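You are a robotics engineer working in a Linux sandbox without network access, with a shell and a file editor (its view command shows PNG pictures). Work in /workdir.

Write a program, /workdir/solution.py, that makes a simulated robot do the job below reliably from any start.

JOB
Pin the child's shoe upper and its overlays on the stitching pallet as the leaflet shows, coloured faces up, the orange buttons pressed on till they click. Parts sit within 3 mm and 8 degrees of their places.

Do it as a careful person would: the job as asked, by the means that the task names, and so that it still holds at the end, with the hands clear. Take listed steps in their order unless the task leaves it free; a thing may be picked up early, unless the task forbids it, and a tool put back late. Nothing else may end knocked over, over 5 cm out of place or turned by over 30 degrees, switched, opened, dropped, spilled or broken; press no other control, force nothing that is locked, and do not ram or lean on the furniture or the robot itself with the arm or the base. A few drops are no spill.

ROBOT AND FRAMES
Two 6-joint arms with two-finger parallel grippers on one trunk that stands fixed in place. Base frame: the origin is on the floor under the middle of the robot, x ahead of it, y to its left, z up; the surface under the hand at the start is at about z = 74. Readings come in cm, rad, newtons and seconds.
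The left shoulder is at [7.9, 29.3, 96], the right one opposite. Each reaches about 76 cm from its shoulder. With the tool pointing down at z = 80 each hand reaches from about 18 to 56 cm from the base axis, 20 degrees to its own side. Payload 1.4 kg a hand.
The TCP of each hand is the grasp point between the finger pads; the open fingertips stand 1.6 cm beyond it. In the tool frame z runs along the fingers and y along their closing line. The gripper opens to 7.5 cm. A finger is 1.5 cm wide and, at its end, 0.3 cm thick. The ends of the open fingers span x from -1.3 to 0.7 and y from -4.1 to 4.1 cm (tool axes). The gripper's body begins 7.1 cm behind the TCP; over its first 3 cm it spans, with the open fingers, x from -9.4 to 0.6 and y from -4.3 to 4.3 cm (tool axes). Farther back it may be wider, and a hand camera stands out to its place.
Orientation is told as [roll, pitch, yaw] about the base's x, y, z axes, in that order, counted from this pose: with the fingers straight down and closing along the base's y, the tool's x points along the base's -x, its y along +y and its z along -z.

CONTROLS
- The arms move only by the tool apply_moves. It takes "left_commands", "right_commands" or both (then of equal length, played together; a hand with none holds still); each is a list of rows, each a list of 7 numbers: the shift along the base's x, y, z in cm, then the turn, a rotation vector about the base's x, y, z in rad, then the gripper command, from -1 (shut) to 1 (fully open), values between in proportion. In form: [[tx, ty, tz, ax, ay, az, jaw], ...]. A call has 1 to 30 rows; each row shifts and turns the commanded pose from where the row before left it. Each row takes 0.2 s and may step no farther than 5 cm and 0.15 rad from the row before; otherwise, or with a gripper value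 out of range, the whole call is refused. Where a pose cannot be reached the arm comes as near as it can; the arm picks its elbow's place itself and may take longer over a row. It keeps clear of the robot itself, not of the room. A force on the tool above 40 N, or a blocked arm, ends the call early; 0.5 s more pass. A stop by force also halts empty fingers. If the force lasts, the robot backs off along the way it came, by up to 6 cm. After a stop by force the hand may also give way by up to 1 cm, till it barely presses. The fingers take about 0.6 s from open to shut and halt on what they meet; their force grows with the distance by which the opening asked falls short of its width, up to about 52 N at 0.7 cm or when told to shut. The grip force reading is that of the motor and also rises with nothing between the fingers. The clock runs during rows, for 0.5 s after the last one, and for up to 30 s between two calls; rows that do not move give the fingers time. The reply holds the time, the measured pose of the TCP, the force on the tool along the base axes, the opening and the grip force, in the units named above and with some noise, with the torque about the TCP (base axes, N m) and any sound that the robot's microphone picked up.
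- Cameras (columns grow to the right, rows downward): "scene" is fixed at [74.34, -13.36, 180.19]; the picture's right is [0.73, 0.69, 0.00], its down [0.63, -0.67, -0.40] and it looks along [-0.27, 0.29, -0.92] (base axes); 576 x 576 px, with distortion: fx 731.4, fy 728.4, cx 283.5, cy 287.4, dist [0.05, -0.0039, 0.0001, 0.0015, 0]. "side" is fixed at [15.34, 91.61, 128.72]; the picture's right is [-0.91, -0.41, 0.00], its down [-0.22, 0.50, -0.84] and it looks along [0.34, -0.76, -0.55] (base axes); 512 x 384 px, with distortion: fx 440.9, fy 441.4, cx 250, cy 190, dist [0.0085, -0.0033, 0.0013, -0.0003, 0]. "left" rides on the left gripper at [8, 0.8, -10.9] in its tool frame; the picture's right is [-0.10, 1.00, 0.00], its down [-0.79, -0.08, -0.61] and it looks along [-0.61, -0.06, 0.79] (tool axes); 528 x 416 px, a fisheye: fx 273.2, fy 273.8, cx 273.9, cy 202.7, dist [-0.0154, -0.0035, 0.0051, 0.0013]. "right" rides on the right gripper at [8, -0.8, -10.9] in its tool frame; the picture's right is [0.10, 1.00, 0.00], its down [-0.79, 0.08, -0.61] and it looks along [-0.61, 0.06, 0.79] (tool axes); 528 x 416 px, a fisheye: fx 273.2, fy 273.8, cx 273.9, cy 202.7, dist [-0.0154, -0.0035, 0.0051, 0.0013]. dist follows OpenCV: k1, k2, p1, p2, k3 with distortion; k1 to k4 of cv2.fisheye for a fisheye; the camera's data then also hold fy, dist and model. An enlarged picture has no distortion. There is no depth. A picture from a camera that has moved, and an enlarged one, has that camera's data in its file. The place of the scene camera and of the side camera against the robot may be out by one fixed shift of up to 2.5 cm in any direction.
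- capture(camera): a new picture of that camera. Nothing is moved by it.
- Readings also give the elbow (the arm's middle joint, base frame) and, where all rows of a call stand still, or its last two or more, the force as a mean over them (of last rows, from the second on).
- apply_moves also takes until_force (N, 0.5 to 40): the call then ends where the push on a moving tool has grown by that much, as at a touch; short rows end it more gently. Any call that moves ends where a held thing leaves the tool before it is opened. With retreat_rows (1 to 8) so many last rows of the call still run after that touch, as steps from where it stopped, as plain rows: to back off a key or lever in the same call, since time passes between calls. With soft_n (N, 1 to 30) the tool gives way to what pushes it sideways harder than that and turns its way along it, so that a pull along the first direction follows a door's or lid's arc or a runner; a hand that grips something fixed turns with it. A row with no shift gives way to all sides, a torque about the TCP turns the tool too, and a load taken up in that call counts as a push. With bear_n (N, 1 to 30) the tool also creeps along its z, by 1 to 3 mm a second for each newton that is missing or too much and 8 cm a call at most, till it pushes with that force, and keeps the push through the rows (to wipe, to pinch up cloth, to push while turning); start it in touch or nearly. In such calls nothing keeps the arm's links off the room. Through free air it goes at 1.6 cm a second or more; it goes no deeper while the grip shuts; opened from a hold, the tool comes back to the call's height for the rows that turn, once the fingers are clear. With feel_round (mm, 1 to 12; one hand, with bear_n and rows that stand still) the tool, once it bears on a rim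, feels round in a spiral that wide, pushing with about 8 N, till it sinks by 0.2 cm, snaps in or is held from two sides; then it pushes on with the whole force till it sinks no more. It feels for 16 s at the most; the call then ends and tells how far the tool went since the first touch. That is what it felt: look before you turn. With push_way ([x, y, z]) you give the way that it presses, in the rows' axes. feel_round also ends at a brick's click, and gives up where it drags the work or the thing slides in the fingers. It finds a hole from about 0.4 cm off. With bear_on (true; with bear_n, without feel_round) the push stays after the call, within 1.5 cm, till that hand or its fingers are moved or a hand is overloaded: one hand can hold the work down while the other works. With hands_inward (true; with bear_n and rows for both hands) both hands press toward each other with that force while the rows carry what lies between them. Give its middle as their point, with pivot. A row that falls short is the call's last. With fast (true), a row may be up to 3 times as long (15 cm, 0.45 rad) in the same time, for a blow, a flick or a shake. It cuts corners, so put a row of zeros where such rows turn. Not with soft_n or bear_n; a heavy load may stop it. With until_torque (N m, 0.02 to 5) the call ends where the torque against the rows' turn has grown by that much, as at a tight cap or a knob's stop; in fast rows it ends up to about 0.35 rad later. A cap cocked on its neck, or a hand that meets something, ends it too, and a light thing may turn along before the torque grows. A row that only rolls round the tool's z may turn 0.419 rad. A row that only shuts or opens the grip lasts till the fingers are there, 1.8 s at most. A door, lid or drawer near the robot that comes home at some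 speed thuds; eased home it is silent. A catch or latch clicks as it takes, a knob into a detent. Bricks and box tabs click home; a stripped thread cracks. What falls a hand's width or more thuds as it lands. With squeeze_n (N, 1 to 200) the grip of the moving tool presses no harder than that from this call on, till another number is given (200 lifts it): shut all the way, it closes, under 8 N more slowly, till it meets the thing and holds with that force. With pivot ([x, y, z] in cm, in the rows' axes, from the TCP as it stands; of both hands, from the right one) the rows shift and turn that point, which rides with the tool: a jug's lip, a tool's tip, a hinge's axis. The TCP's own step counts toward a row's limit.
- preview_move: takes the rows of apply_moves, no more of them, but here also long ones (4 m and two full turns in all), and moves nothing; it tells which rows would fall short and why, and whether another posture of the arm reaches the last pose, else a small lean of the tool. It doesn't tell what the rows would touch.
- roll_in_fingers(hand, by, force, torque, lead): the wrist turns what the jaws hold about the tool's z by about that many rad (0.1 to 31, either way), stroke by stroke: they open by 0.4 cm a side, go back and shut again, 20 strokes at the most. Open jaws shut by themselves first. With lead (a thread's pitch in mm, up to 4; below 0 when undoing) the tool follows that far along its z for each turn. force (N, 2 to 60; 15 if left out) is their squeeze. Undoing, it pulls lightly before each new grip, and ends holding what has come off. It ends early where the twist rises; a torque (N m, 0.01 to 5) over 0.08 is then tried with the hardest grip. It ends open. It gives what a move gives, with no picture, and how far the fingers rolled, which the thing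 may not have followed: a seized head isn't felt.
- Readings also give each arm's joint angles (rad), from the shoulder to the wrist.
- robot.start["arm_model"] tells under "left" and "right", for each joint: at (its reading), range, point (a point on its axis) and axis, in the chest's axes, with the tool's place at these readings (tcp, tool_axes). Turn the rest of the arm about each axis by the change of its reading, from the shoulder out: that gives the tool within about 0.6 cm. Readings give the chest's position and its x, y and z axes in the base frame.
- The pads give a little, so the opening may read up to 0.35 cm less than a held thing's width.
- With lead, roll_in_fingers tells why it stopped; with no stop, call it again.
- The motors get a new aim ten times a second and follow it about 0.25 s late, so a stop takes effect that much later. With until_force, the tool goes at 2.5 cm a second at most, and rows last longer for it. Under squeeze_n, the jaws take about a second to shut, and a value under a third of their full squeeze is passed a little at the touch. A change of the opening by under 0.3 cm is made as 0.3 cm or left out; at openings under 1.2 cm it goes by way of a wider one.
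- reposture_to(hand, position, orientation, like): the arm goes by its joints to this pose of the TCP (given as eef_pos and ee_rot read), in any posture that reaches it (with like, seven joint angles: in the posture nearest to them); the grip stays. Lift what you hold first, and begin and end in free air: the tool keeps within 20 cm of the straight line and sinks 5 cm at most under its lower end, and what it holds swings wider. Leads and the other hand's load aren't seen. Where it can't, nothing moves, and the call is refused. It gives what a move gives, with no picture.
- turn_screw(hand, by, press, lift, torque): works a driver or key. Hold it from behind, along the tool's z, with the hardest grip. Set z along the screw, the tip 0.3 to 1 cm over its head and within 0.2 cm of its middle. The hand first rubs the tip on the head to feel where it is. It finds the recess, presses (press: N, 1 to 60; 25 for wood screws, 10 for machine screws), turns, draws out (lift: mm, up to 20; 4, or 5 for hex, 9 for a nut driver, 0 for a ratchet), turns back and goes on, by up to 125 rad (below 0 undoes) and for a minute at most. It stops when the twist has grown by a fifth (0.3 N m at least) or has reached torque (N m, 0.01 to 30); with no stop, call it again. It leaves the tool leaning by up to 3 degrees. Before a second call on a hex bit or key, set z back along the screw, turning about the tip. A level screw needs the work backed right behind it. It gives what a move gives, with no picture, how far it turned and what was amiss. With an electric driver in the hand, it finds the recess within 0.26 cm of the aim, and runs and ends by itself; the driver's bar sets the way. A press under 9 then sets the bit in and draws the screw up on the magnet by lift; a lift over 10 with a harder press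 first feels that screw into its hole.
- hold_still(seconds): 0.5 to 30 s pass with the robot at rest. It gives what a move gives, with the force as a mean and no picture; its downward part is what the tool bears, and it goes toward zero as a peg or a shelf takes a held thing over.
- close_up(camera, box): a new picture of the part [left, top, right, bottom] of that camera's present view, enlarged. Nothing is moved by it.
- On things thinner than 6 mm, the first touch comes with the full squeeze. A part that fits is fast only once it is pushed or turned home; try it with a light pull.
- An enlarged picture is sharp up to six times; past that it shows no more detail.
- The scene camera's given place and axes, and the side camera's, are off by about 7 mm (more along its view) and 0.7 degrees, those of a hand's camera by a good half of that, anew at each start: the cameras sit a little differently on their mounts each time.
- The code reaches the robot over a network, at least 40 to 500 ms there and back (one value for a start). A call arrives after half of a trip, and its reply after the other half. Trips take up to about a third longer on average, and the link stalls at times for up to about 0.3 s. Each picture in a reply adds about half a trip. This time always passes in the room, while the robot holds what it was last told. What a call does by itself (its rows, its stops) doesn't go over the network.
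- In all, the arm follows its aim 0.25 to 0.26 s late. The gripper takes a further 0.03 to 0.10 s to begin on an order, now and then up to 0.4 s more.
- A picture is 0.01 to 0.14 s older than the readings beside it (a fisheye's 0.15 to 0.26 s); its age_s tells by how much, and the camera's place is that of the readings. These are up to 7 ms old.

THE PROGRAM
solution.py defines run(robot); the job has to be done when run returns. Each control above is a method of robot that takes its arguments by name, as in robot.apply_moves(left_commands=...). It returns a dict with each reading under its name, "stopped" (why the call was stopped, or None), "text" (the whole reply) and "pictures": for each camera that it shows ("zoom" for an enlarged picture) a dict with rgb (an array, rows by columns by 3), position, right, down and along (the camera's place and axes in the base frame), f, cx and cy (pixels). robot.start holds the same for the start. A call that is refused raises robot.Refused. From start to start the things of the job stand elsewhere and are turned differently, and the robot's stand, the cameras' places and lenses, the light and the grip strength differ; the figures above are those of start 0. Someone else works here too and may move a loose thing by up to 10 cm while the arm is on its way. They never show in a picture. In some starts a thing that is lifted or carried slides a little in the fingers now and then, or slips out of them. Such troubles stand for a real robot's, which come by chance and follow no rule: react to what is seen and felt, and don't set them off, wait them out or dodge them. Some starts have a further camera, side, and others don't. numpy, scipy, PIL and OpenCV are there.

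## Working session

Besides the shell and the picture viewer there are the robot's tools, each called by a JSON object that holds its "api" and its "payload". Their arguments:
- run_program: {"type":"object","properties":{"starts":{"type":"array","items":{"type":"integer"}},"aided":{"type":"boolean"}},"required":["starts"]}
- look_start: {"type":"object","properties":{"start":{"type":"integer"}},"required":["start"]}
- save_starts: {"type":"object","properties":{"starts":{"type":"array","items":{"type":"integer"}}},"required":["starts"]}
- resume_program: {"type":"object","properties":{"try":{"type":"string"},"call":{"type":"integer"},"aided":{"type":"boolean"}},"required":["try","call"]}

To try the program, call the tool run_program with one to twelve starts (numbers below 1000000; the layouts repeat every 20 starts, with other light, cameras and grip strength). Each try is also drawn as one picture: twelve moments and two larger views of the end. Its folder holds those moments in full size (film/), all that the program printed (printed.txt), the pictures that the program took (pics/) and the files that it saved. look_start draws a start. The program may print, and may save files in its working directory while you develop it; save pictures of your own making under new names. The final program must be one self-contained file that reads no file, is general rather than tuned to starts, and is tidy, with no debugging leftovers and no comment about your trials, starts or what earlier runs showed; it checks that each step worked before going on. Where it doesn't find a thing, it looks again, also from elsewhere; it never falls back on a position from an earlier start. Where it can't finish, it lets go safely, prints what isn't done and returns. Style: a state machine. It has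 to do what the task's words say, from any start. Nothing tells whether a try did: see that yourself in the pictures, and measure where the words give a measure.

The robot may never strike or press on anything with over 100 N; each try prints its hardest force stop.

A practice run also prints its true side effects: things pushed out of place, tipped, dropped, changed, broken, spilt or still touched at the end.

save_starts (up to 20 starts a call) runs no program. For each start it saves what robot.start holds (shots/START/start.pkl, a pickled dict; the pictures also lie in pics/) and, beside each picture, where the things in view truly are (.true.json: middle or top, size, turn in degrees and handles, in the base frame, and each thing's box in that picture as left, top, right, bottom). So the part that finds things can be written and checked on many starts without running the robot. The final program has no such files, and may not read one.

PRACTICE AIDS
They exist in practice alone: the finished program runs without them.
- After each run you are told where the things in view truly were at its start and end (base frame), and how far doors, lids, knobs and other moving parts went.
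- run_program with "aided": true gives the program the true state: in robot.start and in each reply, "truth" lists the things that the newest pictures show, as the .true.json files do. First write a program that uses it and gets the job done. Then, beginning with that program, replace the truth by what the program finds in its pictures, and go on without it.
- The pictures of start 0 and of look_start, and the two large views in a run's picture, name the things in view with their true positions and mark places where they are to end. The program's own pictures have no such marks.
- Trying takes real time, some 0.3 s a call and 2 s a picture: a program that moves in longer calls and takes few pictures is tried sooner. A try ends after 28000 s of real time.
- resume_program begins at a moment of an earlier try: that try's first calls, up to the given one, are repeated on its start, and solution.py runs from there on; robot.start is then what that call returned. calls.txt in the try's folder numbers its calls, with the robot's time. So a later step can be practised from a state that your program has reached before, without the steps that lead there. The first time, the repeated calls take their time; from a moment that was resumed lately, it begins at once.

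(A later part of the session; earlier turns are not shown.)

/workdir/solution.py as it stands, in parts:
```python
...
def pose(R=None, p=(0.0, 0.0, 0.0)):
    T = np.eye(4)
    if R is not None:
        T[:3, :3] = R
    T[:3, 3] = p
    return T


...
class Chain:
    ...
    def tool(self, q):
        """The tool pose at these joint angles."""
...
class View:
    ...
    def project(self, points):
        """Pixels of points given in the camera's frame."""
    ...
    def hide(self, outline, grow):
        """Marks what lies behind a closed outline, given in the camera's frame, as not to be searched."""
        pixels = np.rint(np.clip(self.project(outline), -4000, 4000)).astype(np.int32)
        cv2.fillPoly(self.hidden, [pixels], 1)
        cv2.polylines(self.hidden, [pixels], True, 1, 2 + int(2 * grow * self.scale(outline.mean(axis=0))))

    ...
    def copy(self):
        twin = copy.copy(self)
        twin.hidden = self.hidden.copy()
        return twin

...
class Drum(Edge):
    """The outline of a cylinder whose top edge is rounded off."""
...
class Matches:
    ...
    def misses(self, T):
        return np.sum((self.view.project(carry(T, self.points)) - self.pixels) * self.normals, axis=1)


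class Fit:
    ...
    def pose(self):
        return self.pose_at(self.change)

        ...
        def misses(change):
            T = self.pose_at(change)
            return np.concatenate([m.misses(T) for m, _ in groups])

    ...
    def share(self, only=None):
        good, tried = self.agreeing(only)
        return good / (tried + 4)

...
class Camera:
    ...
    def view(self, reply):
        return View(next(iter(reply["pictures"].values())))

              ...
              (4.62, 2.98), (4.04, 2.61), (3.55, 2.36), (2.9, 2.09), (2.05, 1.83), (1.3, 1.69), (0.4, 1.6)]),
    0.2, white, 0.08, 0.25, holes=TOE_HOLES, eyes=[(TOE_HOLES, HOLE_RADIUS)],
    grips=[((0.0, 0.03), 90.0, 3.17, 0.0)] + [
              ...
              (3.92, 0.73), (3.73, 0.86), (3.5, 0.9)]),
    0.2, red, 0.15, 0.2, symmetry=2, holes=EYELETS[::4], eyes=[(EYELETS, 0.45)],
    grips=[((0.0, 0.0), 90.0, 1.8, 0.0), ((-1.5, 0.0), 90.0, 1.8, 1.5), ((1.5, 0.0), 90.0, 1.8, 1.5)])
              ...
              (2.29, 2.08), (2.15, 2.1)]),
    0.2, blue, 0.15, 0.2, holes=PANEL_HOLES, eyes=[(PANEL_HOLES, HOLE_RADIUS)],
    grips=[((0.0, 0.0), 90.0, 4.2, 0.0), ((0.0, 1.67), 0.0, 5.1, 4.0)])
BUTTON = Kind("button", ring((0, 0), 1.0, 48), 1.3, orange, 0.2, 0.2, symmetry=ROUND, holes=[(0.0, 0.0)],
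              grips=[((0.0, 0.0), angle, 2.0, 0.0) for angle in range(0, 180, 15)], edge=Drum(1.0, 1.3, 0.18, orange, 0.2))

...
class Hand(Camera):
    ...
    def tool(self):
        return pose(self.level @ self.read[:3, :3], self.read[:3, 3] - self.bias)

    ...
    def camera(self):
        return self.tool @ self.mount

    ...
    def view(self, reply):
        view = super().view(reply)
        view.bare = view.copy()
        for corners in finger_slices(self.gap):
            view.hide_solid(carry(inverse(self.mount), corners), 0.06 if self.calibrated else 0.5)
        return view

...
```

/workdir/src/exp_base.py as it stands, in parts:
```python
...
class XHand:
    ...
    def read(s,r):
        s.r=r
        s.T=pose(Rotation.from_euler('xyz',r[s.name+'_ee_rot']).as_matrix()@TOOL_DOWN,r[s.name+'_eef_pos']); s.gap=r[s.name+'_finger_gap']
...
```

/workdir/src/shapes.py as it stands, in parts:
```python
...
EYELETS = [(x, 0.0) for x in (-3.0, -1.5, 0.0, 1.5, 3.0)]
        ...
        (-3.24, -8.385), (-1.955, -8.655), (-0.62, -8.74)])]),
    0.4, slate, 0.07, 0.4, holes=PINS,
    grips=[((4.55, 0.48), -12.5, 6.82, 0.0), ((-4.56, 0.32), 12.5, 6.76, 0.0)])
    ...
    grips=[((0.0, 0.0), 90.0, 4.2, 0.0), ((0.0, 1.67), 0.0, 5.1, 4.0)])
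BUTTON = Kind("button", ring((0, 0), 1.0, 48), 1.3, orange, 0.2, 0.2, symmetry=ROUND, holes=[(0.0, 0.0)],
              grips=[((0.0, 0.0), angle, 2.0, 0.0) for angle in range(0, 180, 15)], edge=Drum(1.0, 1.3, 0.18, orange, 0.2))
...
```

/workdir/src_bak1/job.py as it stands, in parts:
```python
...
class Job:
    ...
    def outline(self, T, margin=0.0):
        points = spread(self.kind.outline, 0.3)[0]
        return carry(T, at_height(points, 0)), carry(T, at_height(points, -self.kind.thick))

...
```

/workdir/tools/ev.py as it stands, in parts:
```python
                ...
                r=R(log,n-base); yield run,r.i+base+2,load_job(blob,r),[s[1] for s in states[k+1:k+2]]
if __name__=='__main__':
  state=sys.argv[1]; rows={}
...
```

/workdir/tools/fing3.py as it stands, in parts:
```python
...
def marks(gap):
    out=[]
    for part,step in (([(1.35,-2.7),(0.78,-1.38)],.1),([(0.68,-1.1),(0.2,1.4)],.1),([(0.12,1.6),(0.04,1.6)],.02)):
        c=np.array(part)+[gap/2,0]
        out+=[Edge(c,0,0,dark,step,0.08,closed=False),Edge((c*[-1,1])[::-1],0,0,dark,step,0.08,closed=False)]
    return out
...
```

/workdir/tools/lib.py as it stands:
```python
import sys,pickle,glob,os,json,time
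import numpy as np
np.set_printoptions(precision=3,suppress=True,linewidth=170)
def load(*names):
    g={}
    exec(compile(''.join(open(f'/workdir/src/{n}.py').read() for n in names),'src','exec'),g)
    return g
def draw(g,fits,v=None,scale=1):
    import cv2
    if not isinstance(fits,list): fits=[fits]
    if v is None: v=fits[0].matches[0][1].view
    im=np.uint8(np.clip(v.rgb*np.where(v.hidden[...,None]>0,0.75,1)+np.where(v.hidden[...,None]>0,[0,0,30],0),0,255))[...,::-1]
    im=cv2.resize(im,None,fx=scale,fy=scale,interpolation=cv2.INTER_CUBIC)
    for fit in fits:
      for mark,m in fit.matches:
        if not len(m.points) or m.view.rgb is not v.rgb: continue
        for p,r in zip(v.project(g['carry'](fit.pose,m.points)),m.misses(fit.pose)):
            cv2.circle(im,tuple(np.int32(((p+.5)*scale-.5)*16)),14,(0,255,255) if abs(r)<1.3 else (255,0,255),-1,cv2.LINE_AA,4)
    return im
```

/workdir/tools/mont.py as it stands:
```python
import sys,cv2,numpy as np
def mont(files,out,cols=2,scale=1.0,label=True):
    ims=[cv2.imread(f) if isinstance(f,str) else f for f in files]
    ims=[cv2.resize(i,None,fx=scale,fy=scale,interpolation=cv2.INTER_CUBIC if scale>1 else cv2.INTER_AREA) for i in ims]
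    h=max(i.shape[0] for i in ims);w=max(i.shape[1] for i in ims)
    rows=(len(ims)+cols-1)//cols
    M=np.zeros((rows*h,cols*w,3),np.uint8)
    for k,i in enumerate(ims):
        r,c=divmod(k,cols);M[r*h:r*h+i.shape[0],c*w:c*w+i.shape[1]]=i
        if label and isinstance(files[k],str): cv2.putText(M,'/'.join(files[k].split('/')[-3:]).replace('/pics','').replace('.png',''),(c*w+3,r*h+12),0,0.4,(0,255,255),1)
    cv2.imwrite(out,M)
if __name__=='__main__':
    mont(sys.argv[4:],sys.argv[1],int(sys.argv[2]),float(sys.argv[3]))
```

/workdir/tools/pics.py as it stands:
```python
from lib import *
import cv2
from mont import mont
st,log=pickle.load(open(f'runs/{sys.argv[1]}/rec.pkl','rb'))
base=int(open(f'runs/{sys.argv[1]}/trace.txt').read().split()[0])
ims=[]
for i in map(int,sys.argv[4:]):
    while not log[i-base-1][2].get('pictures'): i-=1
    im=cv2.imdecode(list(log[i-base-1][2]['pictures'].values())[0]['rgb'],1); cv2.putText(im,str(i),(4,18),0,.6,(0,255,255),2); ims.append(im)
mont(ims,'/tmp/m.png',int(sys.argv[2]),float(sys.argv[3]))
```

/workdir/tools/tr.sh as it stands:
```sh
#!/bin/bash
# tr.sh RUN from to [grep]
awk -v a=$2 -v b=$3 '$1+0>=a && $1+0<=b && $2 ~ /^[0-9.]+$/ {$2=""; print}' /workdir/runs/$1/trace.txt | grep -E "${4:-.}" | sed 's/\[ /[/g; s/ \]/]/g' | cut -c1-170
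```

```bash
cd /workdir && cat > tools/bias2.py <<'EOF'
# at every successful lies_on_seat: fit part and pallet by separate marks / views, compare depth along the ray
from lib import *
import cv2,collections
out=collections.defaultdict(list)
un=lambda p: dict(p,rgb=cv2.imdecode(p['rgb'],1)[...,::-1].copy())
for run in sys.argv[1:]:
    g={}; exec(compile(open(f'runs/{run}/solution.py').read(),'solution.py','exec'),g)
    st,log=pickle.load(open(f'runs/{run}/rec.pkl','rb')); states=pickle.load(open(f'runs/{run}/states.pkl','rb'))
    class R: start={}
    Fit,inv,carry=g['Fit'],g['inverse'],g['carry']
    for (n0,a,_),(n1,b,blob) in zip(states,states[1:]):
        if a!='release' or b!='begin_part': continue
        j=g['load_job'](blob,R); k,seat=j.pinned[-1]
        if k.name in('button',): continue
        h=j.hand; h.robot=None
        views=[h.view({'pictures':{'x':un(list(log[i][2]['pictures'].values())[0])}}) for i in (n1-2,n1-1)]
        Tp=inv(h.camera)@j.pallet; Tk=inv(h.camera)@j.place; c=Tk[:3,3]; ray=g['unit'](c)
        S=[0.3]*3+[0.02]*3; row={}
        d=lambda T,T0: (carry(T@inv(T0),c)-c)@ray
        for name,vs,marks in(('wide',views[:1],[k.edge]),('zoom',views[1:],[k.edge]),('rims',views[1:],k.marks[1:])):
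            if marks: row[name]=d(Fit(vs,marks,Tk,S,0.1).pose,Tk)
        for v in views:
            for rim in k.rims: v.hide(carry(Tk,rim),0.08)
        for name,marks in(('pedge',[g['PALLET'].edge]),('tips',[g['PIN_TIPS']]),('pvamp',[g['PINNED_VAMP']])):
            row[name]=d(Fit(views,marks,Tp,S,0.15).pose,Tp)
        row['z']=(inv(Tp)@Tk)[2,3]-seat[2,3]; row['dist']=np.linalg.norm(c)
        out[k.name].append(row)
for k,rows in out.items():
    print(k,len(rows),{n:'%.2f+-%.2f'%(np.median([r[n] for r in rows]),np.std([r[n] for r in rows])) for n in rows[0]})
EOF
python3 tools/bias2.py 011_start{100,101,102,103,111,112,115,116}
```

```text
vamp 8 {'wide': '0.02+-0.01', 'zoom': '-0.01+-0.01', 'pedge': '0.00+-0.00', 'tips': '-0.00+-0.00', 'pvamp': '-0.00+-0.00', 'z': '-0.03+-0.02', 'dist': '17.30+-1.03'}
toe cap 7 {'wide': '0.02+-0.03', 'zoom': '-0.01+-0.00', 'rims': '0.06+-0.15', 'pedge': '0.00+-0.03', 'tips': '-0.02+-0.01', 'pvamp': '0.07+-0.05', 'z': '0.10+-0.06', 'dist': '14.75+-1.95'}
eyestay 12 {'wide': '-0.05+-0.05', 'zoom': '-0.04+-0.04', 'rims': '0.47+-0.04', 'pedge': '0.02+-0.02', 'tips': '-0.02+-0.02', 'pvamp': '0.07+-0.03', 'z': '0.09+-0.02', 'dist': '16.98+-0.85'}
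side panel 9 {'wide': '0.08+-0.09', 'zoom': '0.00+-0.03', 'rims': '-0.04+-0.09', 'pedge': '0.05+-0.09', 'tips': '-0.01+-0.09', 'pvamp': '0.09+-0.04', 'z': '0.07+-0.04', 'dist': '17.02+-0.49'}
```

```bash
cd /workdir && cat > tools/bias3.py <<'EOF'
# scene zooms: residual outward offset of each outline sample with the height fixed at the truth
from lib import *
import cv2,collections,base64
out=collections.defaultdict(list); res=collections.defaultdict(list)
un=lambda p: dict(p,rgb=cv2.imdecode(p['rgb'],1)[...,::-1].copy())
for run in sys.argv[1:]:
    g={}; exec(compile(open(f'runs/{run}/solution.py').read(),'solution.py','exec'),g)
    st,log=pickle.load(open(f'runs/{run}/rec.pkl','rb')); states=pickle.load(open(f'runs/{run}/states.pkl','rb'))
    class R: start={}
    Fit,inv,carry=g['Fit'],g['inverse'],g['carry']
    for (n0,a,_),(n1,b,blob) in zip(states,states[1:]):
        if a!='survey' or b not in('plan','study'): continue
        j=g['load_job'](blob,R); k=j.kind
        zooms=[g['View'](un(list(log[i][2]['pictures'].values())[0])) for i in range(n0,n1) if log[i][0]=='close_up'][1:]
        for T in j.places:
            if abs(T[2,3]-74-g['TOP'][k])>0.5: continue
            G=inv(j.scene.camera)@T
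            for v in zooms:
                px=v.project(G[:3,3])
                if np.abs(px-v.size/2).max()<0.25*v.size[0]:
                    f=Fit([v],[k.edge],G,[1,1,5,.01,.01,.1],0.1)
                    if f.share()>0.8: out[k.name].append(((j.scene.camera@f.pose)[2,3]-74-g['TOP'][k])/(j.scene.camera[2,3]-76)*100)
for k,v in out.items(): print(k,len(v),'nearer by %% %.2f +- %.2f'%(np.median(v),np.std(v)))
EOF
python3 tools/bias3.py 011_start{100,101,102,103,111,112,115,116}
```

```text
toe cap 8 nearer by % 0.28 +- 0.26
side panel 14 nearer by % -0.10 +- 0.25
button 7 nearer by % 0.28 +- 0.19
eyestay 29 nearer by % -0.10 +- 0.28
vamp 6 nearer by % 0.26 +- 0.03
```

```bash
cd /workdir && cat > tools/lens.py <<'EOF'
from lib import *
import cv2,collections,base64,copy
from scipy.optimize import least_squares
un=lambda p: dict(p,rgb=cv2.imdecode(p['rgb'],1)[...,::-1].copy())
for run in sys.argv[1:]:
    g={}; exec(compile(open(f'runs/{run}/solution.py').read(),'solution.py','exec'),g)
    st,log=pickle.load(open(f'runs/{run}/rec.pkl','rb')); states=pickle.load(open(f'runs/{run}/states.pkl','rb'))
    class R: start={}
    Fit,inv,carry=g['Fit'],g['inverse'],g['carry']
    fits=[]
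    for (n0,a,_),(n1,b,blob) in zip(states,states[1:]):
        if not(a=='study' and b=='plan' or a=='release' and b=='begin_part'): continue
        j=g['load_job'](blob,R); h=j.hand; h.robot=None
        if h.name!='left' or (j.pinned and j.pinned[-1][0].name=='button'): continue
        i=n1-1
        while log[i][0]!='capture': i-=1
        v=h.view({'pictures':{'x':un(list(log[i][2]['pictures'].values())[0])}})
        marks=[g['PALLET'].edge,g['PIN_TIPS']]+([g['PRINTED_LINE']] if not j.pinned else [])
        fits.append(Fit([v],marks,inv(h.camera)@j.pallet,[.3]*3+[.02]*3,0.15))
    v0=fits[0].matches[0][1].view; F,C,D=v0.focal.copy(),v0.centre.copy(),v0.dist.copy()
    def res(x,free):
        out=[]
        for n,f in enumerate(fits):
            T=f.pose@g['pose'](g['turn'](x[4+6*n+3:4+6*n+6]),x[4+6*n:4+6*n+3])
            for _,m in f.matches:
                m.view.focal=F*(1+x[0]*free); m.view.centre=C+x[1:3]*free; m.view.dist=D+np.r_[x[3]*free,0,0,0]
                out.append(m.misses(T)/m.sigma)
        return np.concatenate(out)
    for free in (0,1):
        s=least_squares(res,np.zeros(4+6*len(fits)),args=(free,),loss='cauchy',x_scale='jac')
        if free: print(run,len(fits),'f',F,'dist',D,'df%% %.2f'%(100*s.x[0]),'dc',s.x[1:3],'dk1 %.4f'%s.x[3],'cost %.0f -> %.0f'%(c0,s.cost))
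        c0=s.cost
EOF
python3 tools/lens.py 011_start{100,101,102,111,112,115,116}
```

```text
011_start100 6 f [273.2 273.8] dist [-0.02 -0.    0.01  0.  ] df% 0.06 dc [0.95 0.58] dk1 0.0004 cost 65 -> 64
011_start101 4 f [273.2 273.8] dist [-0.02 -0.    0.01  0.  ] df% -0.03 dc [ 2.03 -1.51] dk1 -0.0010 cost 41 -> 39
011_start102 4 f [273.2 273.8] dist [-0.02 -0.    0.01  0.  ] df% 0.15 dc [1.8  0.04] dk1 0.0011 cost 44 -> 41
011_start111 4 f [273.2 273.8] dist [-0.02 -0.    0.01  0.  ] df% 0.23 dc [-0.47  0.12] dk1 0.0020 cost 48 -> 46
011_start112 6 f [273.2 273.8] dist [-0.02 -0.    0.01  0.  ] df% -0.06 dc [ 1.32 -1.59] dk1 0.0021 cost 149 -> 145
011_start115 6 f [273.2 273.8] dist [-0.02 -0.    0.01  0.  ] df% 0.11 dc [ 1.2  -0.06] dk1 -0.0005 cost 66 -> 65
011_start116 6 f [273.2 273.8] dist [-0.02 -0.    0.01  0.  ] df% 0.01 dc [1.68 0.33] dk1 -0.0007 cost 66 -> 64
```

```bash
cd /workdir && cat > tools/bias4.py <<'EOF'
# parts on their seats: global height, thickness, growth (cm) and pixel bias
from lib import *
import cv2,collections
from scipy.optimize import least_squares
data=collections.defaultdict(list)
un=lambda p: dict(p,rgb=cv2.imdecode(p['rgb'],1)[...,::-1].copy())
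for run in sys.argv[1:]:
    g={}; exec(compile(open(f'runs/{run}/solution.py').read(),'solution.py','exec'),g)
    st,log=pickle.load(open(f'runs/{run}/rec.pkl','rb')); states=pickle.load(open(f'runs/{run}/states.pkl','rb'))
    class R: start={}
    Fit,inv,carry=g['Fit'],g['inverse'],g['carry']
    for (n0,a,_),(n1,b,blob) in zip(states,states[1:]):
        if a!='release' or b!='begin_part': continue
        j=g['load_job'](blob,R); k,seat=j.pinned[-1]
        if k.name in('button',): continue
        h=j.hand; h.robot=None
        views=[h.view({'pictures':{'x':un(list(log[i][2]['pictures'].values())[0])}}) for i in (n1-2,n1-1)]
        Tp=inv(h.camera)@j.pallet; Tk=inv(h.camera)@j.place
        f=Fit(views,[k.edge],Tk,[.3]*3+[.02]*3,0.1)
        if f.share()<0.85: continue
        ms=[]
        for _,m in f.matches:
            d=np.linalg.norm(m.points[:,None,:2]-k.edge.points[None,:,:2],axis=2).argmin(1)
            ms.append((m,k.edge.normals[d],m.points[:,2]<-0.01))
        data[k.name].append((Tp,g['levelled'](inv(Tp)@Tk),ms,k.thick))
for name,D in data.items():
    def res(x,mask,split=False):
        x=np.r_[x[:5]*mask,x[5:]]; out=[]
        for n,(Tp,L,ms,thick) in enumerate(D):
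            L=L@g['flat_pose'](*x[5+3*n:7+3*n],0,x[7+3*n]); L[2,3]=(0.4 if name=='vamp' else 0.6)+x[0]
            for m,nrm,low in ms:
                P=m.points*(1+x[4]/100)+nrm*x[2]-np.outer(low,[0,0,x[1]])
                out.append(np.sum((m.view.project(carry(Tp@L,P))-m.pixels)*m.normals,1)+x[3])
        return np.concatenate(out)
    print(name,len(D))
    for mask in ([1,0,0,0,0],[1,1,0,0,0],[1,1,1,0,0],[1,1,1,1,0],[1,1,1,1,1],[0,1,1,1,1]):
        s=least_squares(res,np.zeros(5+3*len(D)),args=(np.array(mask),),loss='cauchy',f_scale=0.5)
        print('  dz dthick grow px scale%',np.array2string(s.x[:5],precision=3),'cost %.0f'%s.cost,'of',len(s.fun))
EOF
python3 tools/bias4.py 011_start{100,101,102,103,111,112,115,116}
```

```text
vamp 8
  dz dthick grow px scale% [-0.027 -1.104 -0.846 -0.722 -0.773] cost 54 of 1472
  dz dthick grow px scale% [-0.028 -0.08   0.724  0.438  0.611] cost 45 of 1472
  dz dthick grow px scale% [-0.005 -0.047 -0.014 -0.972 -0.399] cost 43 of 1472
  dz dthick grow px scale% [ 0.001 -0.034 -0.008 -0.136  1.228] cost 42 of 1472
  dz dthick grow px scale% [ 0.067 -0.035 -0.008 -0.129 -0.518] cost 42 of 1472
  dz dthick grow px scale% [ 1.756 -0.037 -0.008 -0.128 -0.008] cost 42 of 1472
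toe cap 6
  dz dthick grow px scale% [ 0.111  0.849  1.717 -4.374  0.631] cost 100 of 1199
  dz dthick grow px scale% [ 0.099  0.03  -1.826 -1.956 23.777] cost 95 of 1199
  dz dthick grow px scale% [ 0.116  0.039 -0.006  6.269 -2.777] cost 94 of 1199
  dz dthick grow px scale% [  0.121   0.042  -0.     -0.2   -48.251] cost 92 of 1199
  dz dthick grow px scale% [-0.041  0.049 -0.002 -0.256  1.796] cost 87 of 1199
  dz dthick grow px scale% [ 0.     0.047 -0.002 -0.248  1.38 ] cost 87 of 1199
eyestay 12
  dz dthick grow px scale% [0.1   0.017 0.14  0.054 0.229] cost 107 of 2493
  dz dthick grow px scale% [ 0.101 -0.008 -0.394 -1.017  0.693] cost 107 of 2493
  dz dthick grow px scale% [ 0.055  0.021  0.004 -1.855 -1.659] cost 105 of 2493
  dz dthick grow px scale% [   0.06     0.013    0.003    0.084 -398.829] cost 103 of 2493
  dz dthick grow px scale% [ 0.016 -0.139  0.006  0.116  0.136] cost 90 of 2493
  dz dthick grow px scale% [ 3.738 -0.133  0.006  0.112  0.211] cost 90 of 2493
side panel 3
  dz dthick grow px scale% [   0.084  360.627 -283.579  141.664  -75.049] cost 87 of 631
  dz dthick grow px scale% [0.041 0.038 0.061 0.05  0.196] cost 74 of 631
  dz dthick grow px scale% [0.001 0.038 0.008 0.521 0.194] cost 73 of 631
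  dz dthick grow px scale% [ 0.003  0.04   0.01  -0.17  -0.651] cost 72 of 631
  dz dthick grow px scale% [-0.008  0.041 -0.006 -0.168  0.848] cost 71 of 631
  dz dthick grow px scale% [ 0.     0.041 -0.006 -0.171  0.751] cost 71 of 631
```

```bash
cd /workdir && cat > tools/bias5.py <<'EOF'
# held views with truth -> /tmp/held.pkl
from lib import *
NAME={'vamp':'mesh vamp','button':'clamp button'}
D=[]
for run in sys.argv[1:]:
    g={}; exec(compile(open(f'runs/{run}/solution.py').read(),'solution.py','exec'),g)
    st,log=pickle.load(open(f'runs/{run}/rec.pkl','rb')); states=pickle.load(open(f'runs/{run}/states.pkl','rb'))
    class R: start={}
    seen=set()
    for (n0,a,b0),(n1,b,blob) in zip(states,states[1:]):
        if not(a=='align' and b=='lower'): continue
        j=g['load_job'](blob,R); h=j.hand; k=j.kind
        key=(k.name,len(j.todo),j.rounds)
        if sum(s==key for s,_ in seen)>=2: continue
        seen.add((key,n1))
        tr=log[n1-2][2].get('truth'); tr=tr['things'] if isinstance(tr,dict) else tr
        pal=[t for t in tr or [] if t['name']=='stitching pallet']
        if not pal: continue
        PT=g['flat_pose'](*pal[0]['centre'][:2],75,np.radians(pal[0]['yaw']))
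        T=g['inverse'](j.pallet)@h.tool@j.held
        cs=[g['carry'](g['inverse'](PT),t['centre']) for t in tr if t['name']==NAME.get(k.name,k.name)]
        if not cs: continue
        c=min(cs,key=lambda c:np.linalg.norm(c-T[:3,3]))
        D.append(dict(run=run,n=n1,kind=k.name,lean=j.hold.lean,pics=[list(log[i][2]['pictures'].values())[0] for i in(n1-2,n1-1)],mount=h.mount,gap=h.gap,held=j.held,pallet=g['inverse'](h.camera)@j.pallet,truth=c))
pickle.dump(D,open('/tmp/held.pkl','wb')); print(len(D))
EOF
python3 tools/bias5.py 011_start{100,101,102,103,111,112,115,116}
cat > tools/bias6.py <<'EOF'
from lib import *
import cv2,re
D=pickle.load(open('/tmp/held.pkl','rb'))
un=lambda p: dict(p,rgb=cv2.imdecode(p['rgb'],1)[...,::-1].copy())
def ev(name,subs,tag):
    src=''.join(open(f'/workdir/src/{n}.py').read() for n in('kin','vision','shapes','hand'))
    for a,b in subs:
        assert a in src,a; src=src.replace(a,b)
    g={}; exec(src,g); inv,carry=g['inverse'],g['carry']
    k={x.name:x for x in g.values() if type(x).__name__=='Kind'}[name]; E=[]; cost=[]
    for d in D:
        if d['kind']!=name: continue
        h=object.__new__(g['Hand']); h.mount,h.gap,h.calibrated=d['mount'],d['gap'],True
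        views=[h.view({'pictures':{'x':un(p)}}) for p in d['pics']]
        f=g['Fit'](views,k.marks,inv(h.mount)@d['held'],g.get('LYING',[0.7,0.7,0.7,0.035,0.035,0.1]),0.1)
        T=inv(d['pallet'])@f.pose; c=carry(T,[*(k.outline.min(0)+k.outline.max(0))/2,-k.thick/2]); e=c-d['truth']
        ray=g['unit'](c-inv(d['pallet'])[:3,3]); u=g['unit'](ray[:2])
        E.append([e[:2]@u,e[2],e@ray]); cost.append(np.mean(np.log1p(np.concatenate([m.misses(f.pose)/m.sigma for _,m in f.matches])**2)))
    E=np.array(E); print(name,tag,len(E),'along z ray',np.median(E,0).round(2),'sd',E.std(0).round(2),'cost %.3f'%np.mean(cost))
if __name__=='__main__':
    for t in(0.2,0.24,0.28):
        ev('toe cap',[('0.2, white',f'{t}, white')],t); ev('eyestay',[('0.2, red',f'{t}, red')],t); ev('side panel',[('0.2, blue',f'{t}, blue')],t)
    for hh,r in((1.3,.18),(1.34,.18),(1.3,.1),(1.3,.05),(1.26,.05)): ev('button',[('Drum(1.0, 1.3, 0.18',f'Drum(1.0, {hh}, {r}')],(hh,r))
EOF
python3 tools/bias6.py
```

```text
65
toe cap 0.2 12 along z ray [-0.18  0.12 -0.21] sd [0.24 0.08 0.25] cost 0.473
eyestay 0.2 14 along z ray [-0.08  0.11 -0.14] sd [0.05 0.04 0.05] cost 0.790
side panel 0.2 12 along z ray [-0.14  0.1  -0.16] sd [0.08 0.04 0.07] cost 0.642
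toe cap 0.24 12 along z ray [-0.14  0.08 -0.15] sd [0.24 0.07 0.24] cost 0.284
eyestay 0.24 14 along z ray [-0.06  0.09 -0.1 ] sd [0.05 0.04 0.06] cost 0.691
side panel 0.24 12 along z ray [-0.04  0.06 -0.06] sd [0.05 0.03 0.04] cost 0.526
toe cap 0.28 12 along z ray [-0.05  0.03 -0.07] sd [0.24 0.07 0.24] cost 0.239
eyestay 0.28 14 along z ray [-0.03  0.05 -0.04] sd [0.05 0.04 0.07] cost 0.602
side panel 0.28 12 along z ray [ 0.01  0.01 -0.01] sd [0.07 0.04 0.07] cost 0.548
button (1.3, 0.18) 19 along z ray [-0.11  0.09 -0.15] sd [0.09 0.04 0.09] cost 0.290
button (1.34, 0.18) 19 along z ray [-0.02  0.03 -0.03] sd [0.09 0.05 0.09] cost 0.311
button (1.3, 0.1) 19 along z ray [-0.01 -0.01  0.01] sd [0.08 0.06 0.09] cost 0.353
button (1.3, 0.05) 19 along z ray [ 0.05 -0.04  0.07] sd [0.08 0.08 0.1 ] cost 0.420
button (1.26, 0.05) 19 along z ray [-0.05  0.   -0.04] sd [0.08 0.06 0.1 ] cost 0.381
```

```bash
cd /workdir && cat > /tmp/b7.py <<'EOF'
import sys; sys.path.insert(0,'/workdir/tools')
from bias6 import *
for t in(0.26,0.30,0.32):
    ev('toe cap',[('0.2, white',f'{t}, white')],t); ev('eyestay',[('0.2, red',f'{t}, red')],t); ev('side panel',[('0.2, blue',f'{t}, blue')],t)
for r in(0.4,0.42,0.44,0.47): ev('eyestay',[('0.2, red','0.28, red'),('(EYELETS, 0.45)',f'(EYELETS, {r})')],('rim',r))
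ev('eyestay',[('0.2, red','0.28, red'),(', eyes=[(EYELETS, 0.45)]','')],'norim')
for t in(0.34,0.37,0.4): ev('vamp',[('0.4, slate',f'{t}, slate')],t)
for hh,r in((1.33,.18),(1.36,.22),(1.36,.18),(1.33,.15)): ev('button',[('Drum(1.0, 1.3, 0.18',f'Drum(1.0, {hh}, {r}')],(hh,r))
EOF
python3 /tmp/b7.py; python3 tools/pics.py 011_start101 3 0.8 185 278 575 643 355 130
```

```text
toe cap 0.26 12 along z ray [-0.11  0.05 -0.11] sd [0.24 0.07 0.24] cost 0.233
eyestay 0.26 14 along z ray [-0.04  0.07 -0.07] sd [0.05 0.04 0.06] cost 0.621
side panel 0.26 12 along z ray [-0.02  0.04 -0.05] sd [0.05 0.04 0.05] cost 0.525
toe cap 0.3 12 along z ray [-0.01  0.01 -0.03] sd [0.23 0.07 0.24] cost 0.289
eyestay 0.3 14 along z ray [ 0.    0.03 -0.01] sd [0.06 0.04 0.07] cost 0.650
side panel 0.3 12 along z ray [ 0.07 -0.02  0.04] sd [0.09 0.05 0.1 ] cost 0.615
toe cap 0.32 12 along z ray [ 0.03 -0.02  0.01] sd [0.23 0.07 0.23] cost 0.350
eyestay 0.32 14 along z ray [0.01 0.01 0.01] sd [0.06 0.04 0.07] cost 0.736
side panel 0.32 12 along z ray [ 0.11 -0.06  0.1 ] sd [0.13 0.07 0.14] cost 0.673
eyestay ('rim', 0.4) 14 along z ray [-0.04  0.06 -0.05] sd [0.05 0.04 0.07] cost 0.965
eyestay ('rim', 0.42) 14 along z ray [-0.04  0.07 -0.06] sd [0.06 0.04 0.07] cost 0.732
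eyestay ('rim', 0.44) 14 along z ray [-0.02  0.05 -0.04] sd [0.06 0.04 0.07] cost 0.445
eyestay ('rim', 0.47) 14 along z ray [-0.03  0.05 -0.04] sd [0.05 0.04 0.06] cost 0.828
eyestay norim 14 along z ray [-0.04  0.06 -0.05] sd [0.05 0.04 0.07] cost 0.327
vamp 0.34 8 along z ray [ 0.    0.04 -0.02] sd [0.02 0.02 0.03] cost 0.397
vamp 0.37 8 along z ray [ 0.    0.02 -0.01] sd [0.03 0.02 0.03] cost 0.378
vamp 0.4 8 along z ray [ 0.01  0.01 -0.  ] sd [0.03 0.02 0.03] cost 0.379
button (1.33, 0.18) 19 along z ray [-0.04  0.05 -0.06] sd [0.09 0.05 0.09] cost 0.302
button (1.36, 0.22) 19 along z ray [-0.03  0.06 -0.07] sd [0.1  0.05 0.11] cost 0.306
button (1.36, 0.18) 19 along z ray [ 0.03 -0.01  0.03] sd [0.1  0.05 0.1 ] cost 0.331
button (1.33, 0.15) 19 along z ray [0.   0.   0.01] sd [0.09 0.05 0.09] cost 0.324
```

View /tmp/m.png

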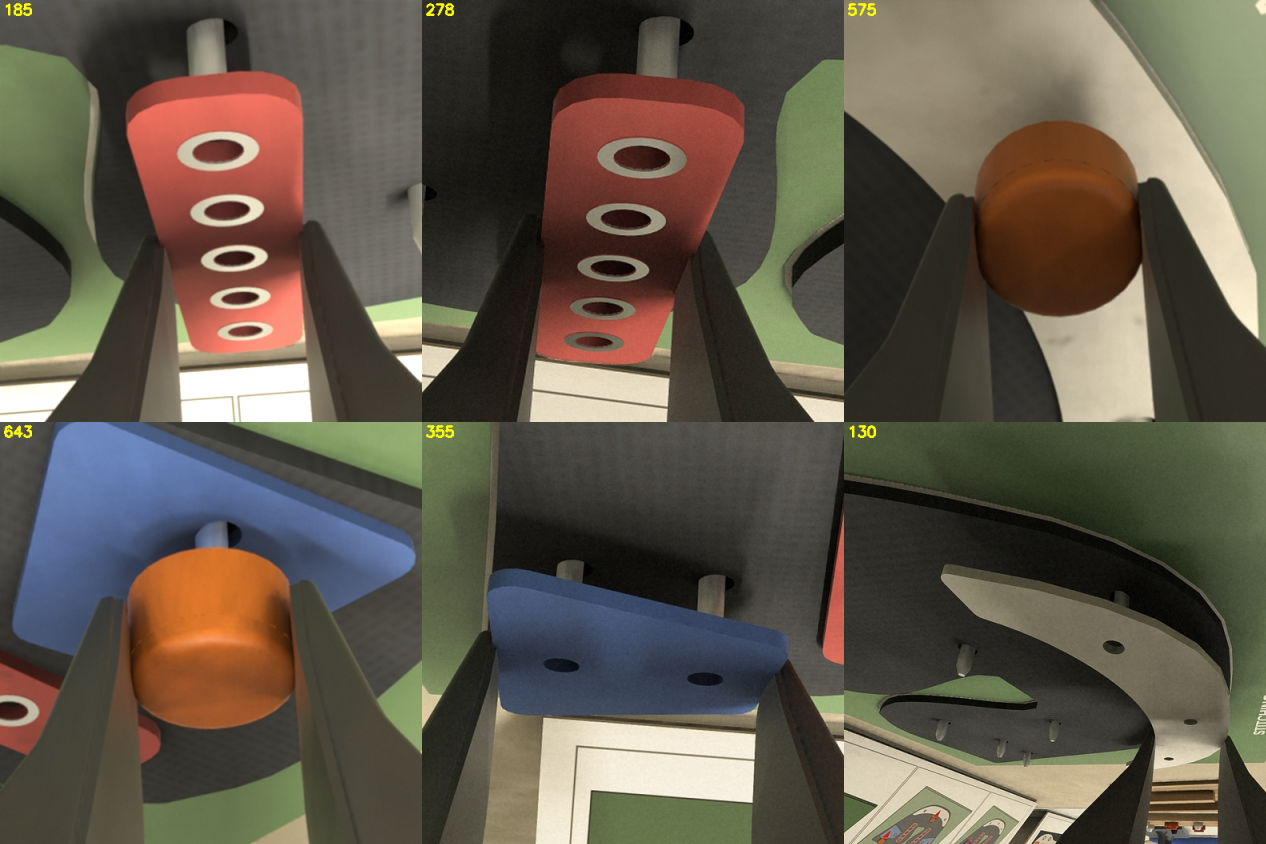

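```bash
cd /workdir && sed -i 's/0.2, white/0.28, white/; s/0.2, red/0.28, red/; s/0.2, blue/0.28, blue/; s/(EYELETS, 0.45)/(EYELETS, 0.44)/; s/0.4, slate, 0.07/0.38, slate, 0.07/; s/48), 1.3, orange/48), 1.33, orange/; s/Drum(1.0, 1.3, 0.18/Drum(1.0, 1.33, 0.15/' src/shapes.py && tools/tr.sh 011_start116 160 250 "part|pallet|miss|force|lower|overh" | cut -c1-150
```

```text
160  part [44.4 11.86 78.8] tilt [1.7 1.3] moved [-0.04 -0.07 0.33] [(160, 167), (0, 0)] doubt 0.018
160  pallet [51.27 11.89 75.39] [(120, 121), (30, 34), (79, 100)] doubt 0.007
160  miss [0.32 0.42] mean [0.34 0.3] z 3.0 3.25
164  part [44.6 12.11 77.73] tilt [-0.2 0.2] moved [0. 0. 0.] [(159, 167), (0, 0)] doubt 0.018
164  pallet [51.66 11.65 74.97] [(103, 119), (28, 34), (73, 100)] doubt 0.006
164  miss [-0.12 0.12] mean [-0.12 0.12] z 2.54 2.58
175  part [44.44 11.98 76.97] tilt [0.1 -0.2] moved [0. -0. 0.] [(157, 165), (0, 0)] doubt 0.018
175  pallet [51.62 10.97 75.18] [(106, 116), (7, 26), (29, 97)] doubt 0.015
175  miss [-0.67 -0.03] mean [-0.67 -0.03] z 1.59 1.59
181  part [44.48 12.06 76.96] tilt [0. 0.1] moved [0.01 0.01 -0.] [(161, 167), (0, 0)] doubt 0.018
181  pallet [51.65 11.93 74.99] [(109, 117), (8, 30), (39, 104)] doubt 0.015
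181  miss [0.24 0.03] mean [0.24 0.03] z 1.77 1.81
188  part [44.51 11.99 76.86] tilt [0.2 -0.1] moved [-0. -0. 0.01] [(162, 165), (0, 0)] doubt 0.018
188  pallet [51.68 11.7 74.99] [(106, 116), (6, 30), (38, 102)] doubt 0.020
188  miss [0.04 0.] mean [0.04 0.] z 1.66 1.67
188  lower
188  miss [0.04 0.] mean [0.04 0.] z 1.66 1.67
191  force [-0.8, -1.6, 1.7]
193  part [44.57 12.02 76.51] tilt [-0. -0.2] moved [-0. -0.01 -0.] [(160, 165), (0, 0)] doubt 0.018
193  pallet [51.64 11.42 74.92] [(106, 115), (6, 30), (31, 99)] doubt 0.016
193  miss [-0.27 0.09] mean [-0.27 0.09] z 1.37 1.4
197  part [44.15 11.93 77.86] tilt [0.7 0.9] moved [0. 0.01 0.] [(159, 165), (0, 0)] doubt 0.018
197  pallet [51.69 12.28 74.94] [(105, 120), (25, 30), (73, 109)] doubt 0.009
197  miss [0.74 -0.33] mean [0.74 -0.32] z 2.65 2.77
203  part [44.48 12. 76.78] tilt [0.2 0.3] moved [-0. -0. 0.] [(163, 165), (0, 0)] doubt 0.018
203  pallet [51.61 11.41 75.09] [(102, 114), (6, 30), (54, 101)] doubt 0.015
203  miss [-0.23 0.05] mean [-0.23 0.04] z 1.48 1.49
212  part [44.48 11.96 76.91] tilt [-0. 0.] moved [0. -0. 0.] [(161, 165), (0, 0)] doubt 0.018
212  pallet [51.67 11.23 75.07] [(103, 115), (8, 30), (27, 101)] doubt 0.014
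212  miss [-0.39 -0.04] mean [-0.39 -0.04] z 1.59 1.65
218  part [44.46 12.01 76.74] tilt [0.1 0.2] moved [-0. -0. 0.] [(162, 165), (0, 0)] doubt 0.018
218  pallet [51.67 11.79 74.96] [(107, 118), (7, 30), (29, 101)] doubt 0.016
218  miss [0.13 -0.02] mean [0.13 -0.02] z 1.57 1.61
231  part [44.45 11.99 77.] tilt [-0.1 -0.] moved [0. 0. 0.] [(159, 165), (0, 0)] doubt 0.018
231  pallet [51.62 11.35 75.04] [(109, 117), (6, 30), (26, 102)] doubt 0.016
231  miss [-0.29 -0.01] mean [-0.29 -0.01] z 1.74 1.75
243  part [44.46 11.99 76.81] tilt [-0. -0.1] moved [-0. -0. 0.] [(162, 165), (0, 0)] doubt 0.018
243  pallet [51.66 11.66 74.99] [(103, 116), (5, 30), (29, 102)] doubt 0.015
243  miss [0.03 -0.02] mean [0.03 -0.01] z 1.63 1.64
243  lower
243  miss [0.03 -0.02] mean [0.03 -0.01] z 1.63 1.64
245  force [-2.4, -2.2, 1.8]
247  part [44.55 12.04 76.47] tilt [0.2 0.2] moved [-0. -0.01 0.02] [(164, 168), (0, 0)] doubt 0.018
247  pallet [51.73 12.51 74.79] [(102, 119), (13, 30), (73, 103)] doubt 0.009
247  miss [0.84 0.05] mean [0.84 0.05] z 1.48 1.52
```

```bash
cd /workdir && W=pallet S=1.0 C=2 python3 tools/replay.py 011_start116 188 >/dev/null; cp /tmp/m.png /tmp/m1.png;  W=pallet S=1.0 C=2 python3 tools/replay.py 011_start116 197 > /dev/null; python3 -c "
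import cv2,numpy as np
cv2.imwrite('/tmp/m.png',np.vstack([cv2.imread('/tmp/m1.png'),cv2.imread('/tmp/m.png')]))"
```

```text
(no output)
```

View /tmp/m.png

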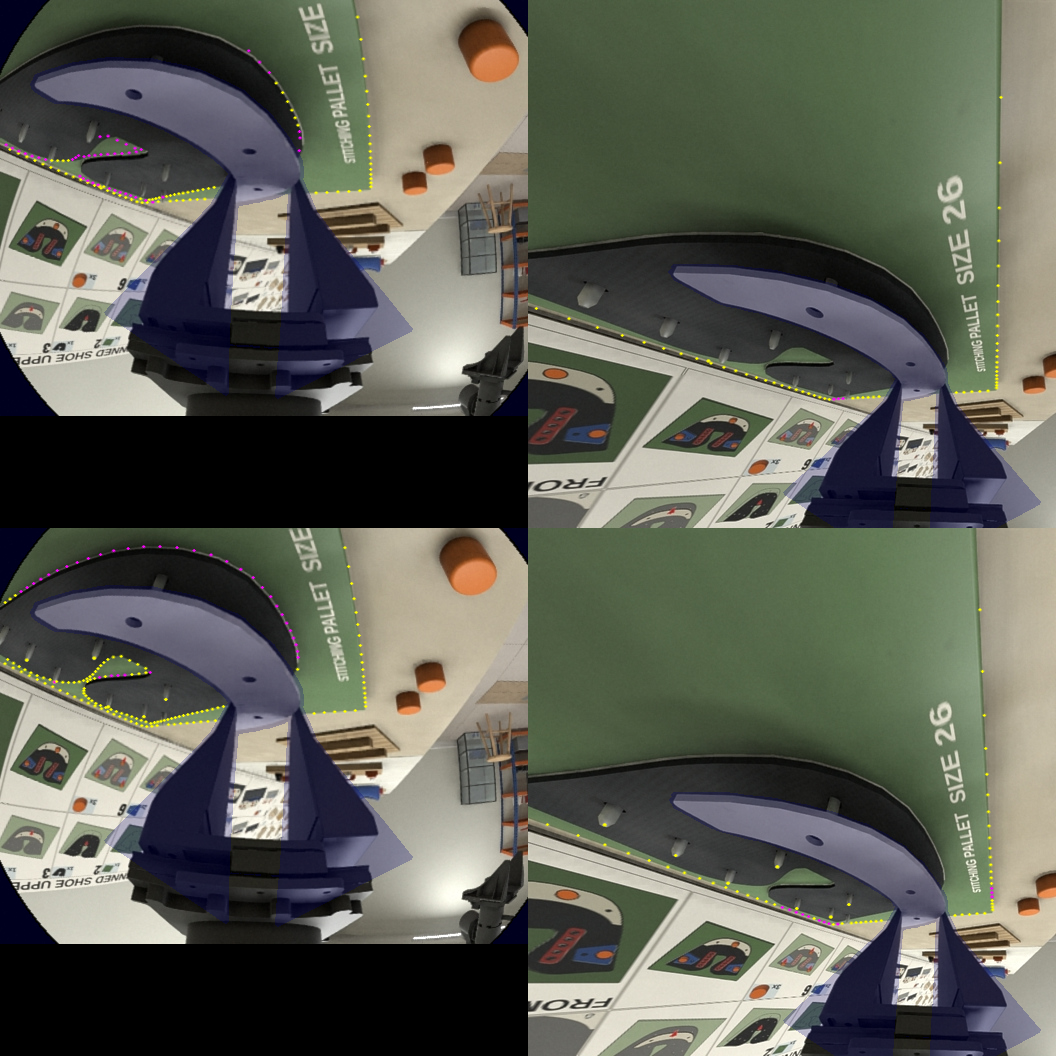

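```bash
cd /workdir && W=pallet S=0.8 C=2 python3 tools/replay.py 011_start115 44 56 >/dev/null; tools/tr.sh 011_start115 262 292 "pallet|miss" | cut -c1-120; cp /tmp/m.png /tmp/m1.png;  W=pallet S=0.8 C=2 python3 tools/replay.py 011_start115 266 > /dev/null; python3 -c "
import cv2,numpy as np
cv2.imwrite('/tmp/m.png',np.vstack([cv2.imread('/tmp/m1.png'),cv2.imread('/tmp/m.png')]))"
```

```text
264  pallet [52.94 10.74 75.08] [(52, 58), (0, 0), (8, 34)] doubt 0.088
264  miss [0.36 1.04] mean [0.18 0.65] z 2.95 3.19
268  pallet [53.27 10.47 75.04] [(59, 60), (0, 0), (33, 33)] doubt 0.012
268  miss [-0.19 0.25] mean [-0.16 0.23] z 2.15 2.36
280  pallet [53.53 10.59 74.98] [(67, 68), (0, 0), (32, 32)] doubt 0.012
280  miss [0.01 0.1] mean [0.01 0.09] z 1.71 1.76
286  pallet [53.55 10.56 75.03] [(67, 68), (0, 0), (27, 28)] doubt 0.013
286  miss [-0.03 0.02] mean [-0.03 0.] z 1.67 1.71
286  miss [-0.03 0.02] mean [-0.03 0.] z 1.67 1.71
290  pallet [53.55 10.55 74.98] [(71, 72), (0, 0), (24, 26)] doubt 0.013
290  miss [-0.08 0.06] mean [-0.08 0.06] z 0.88 0.91
```

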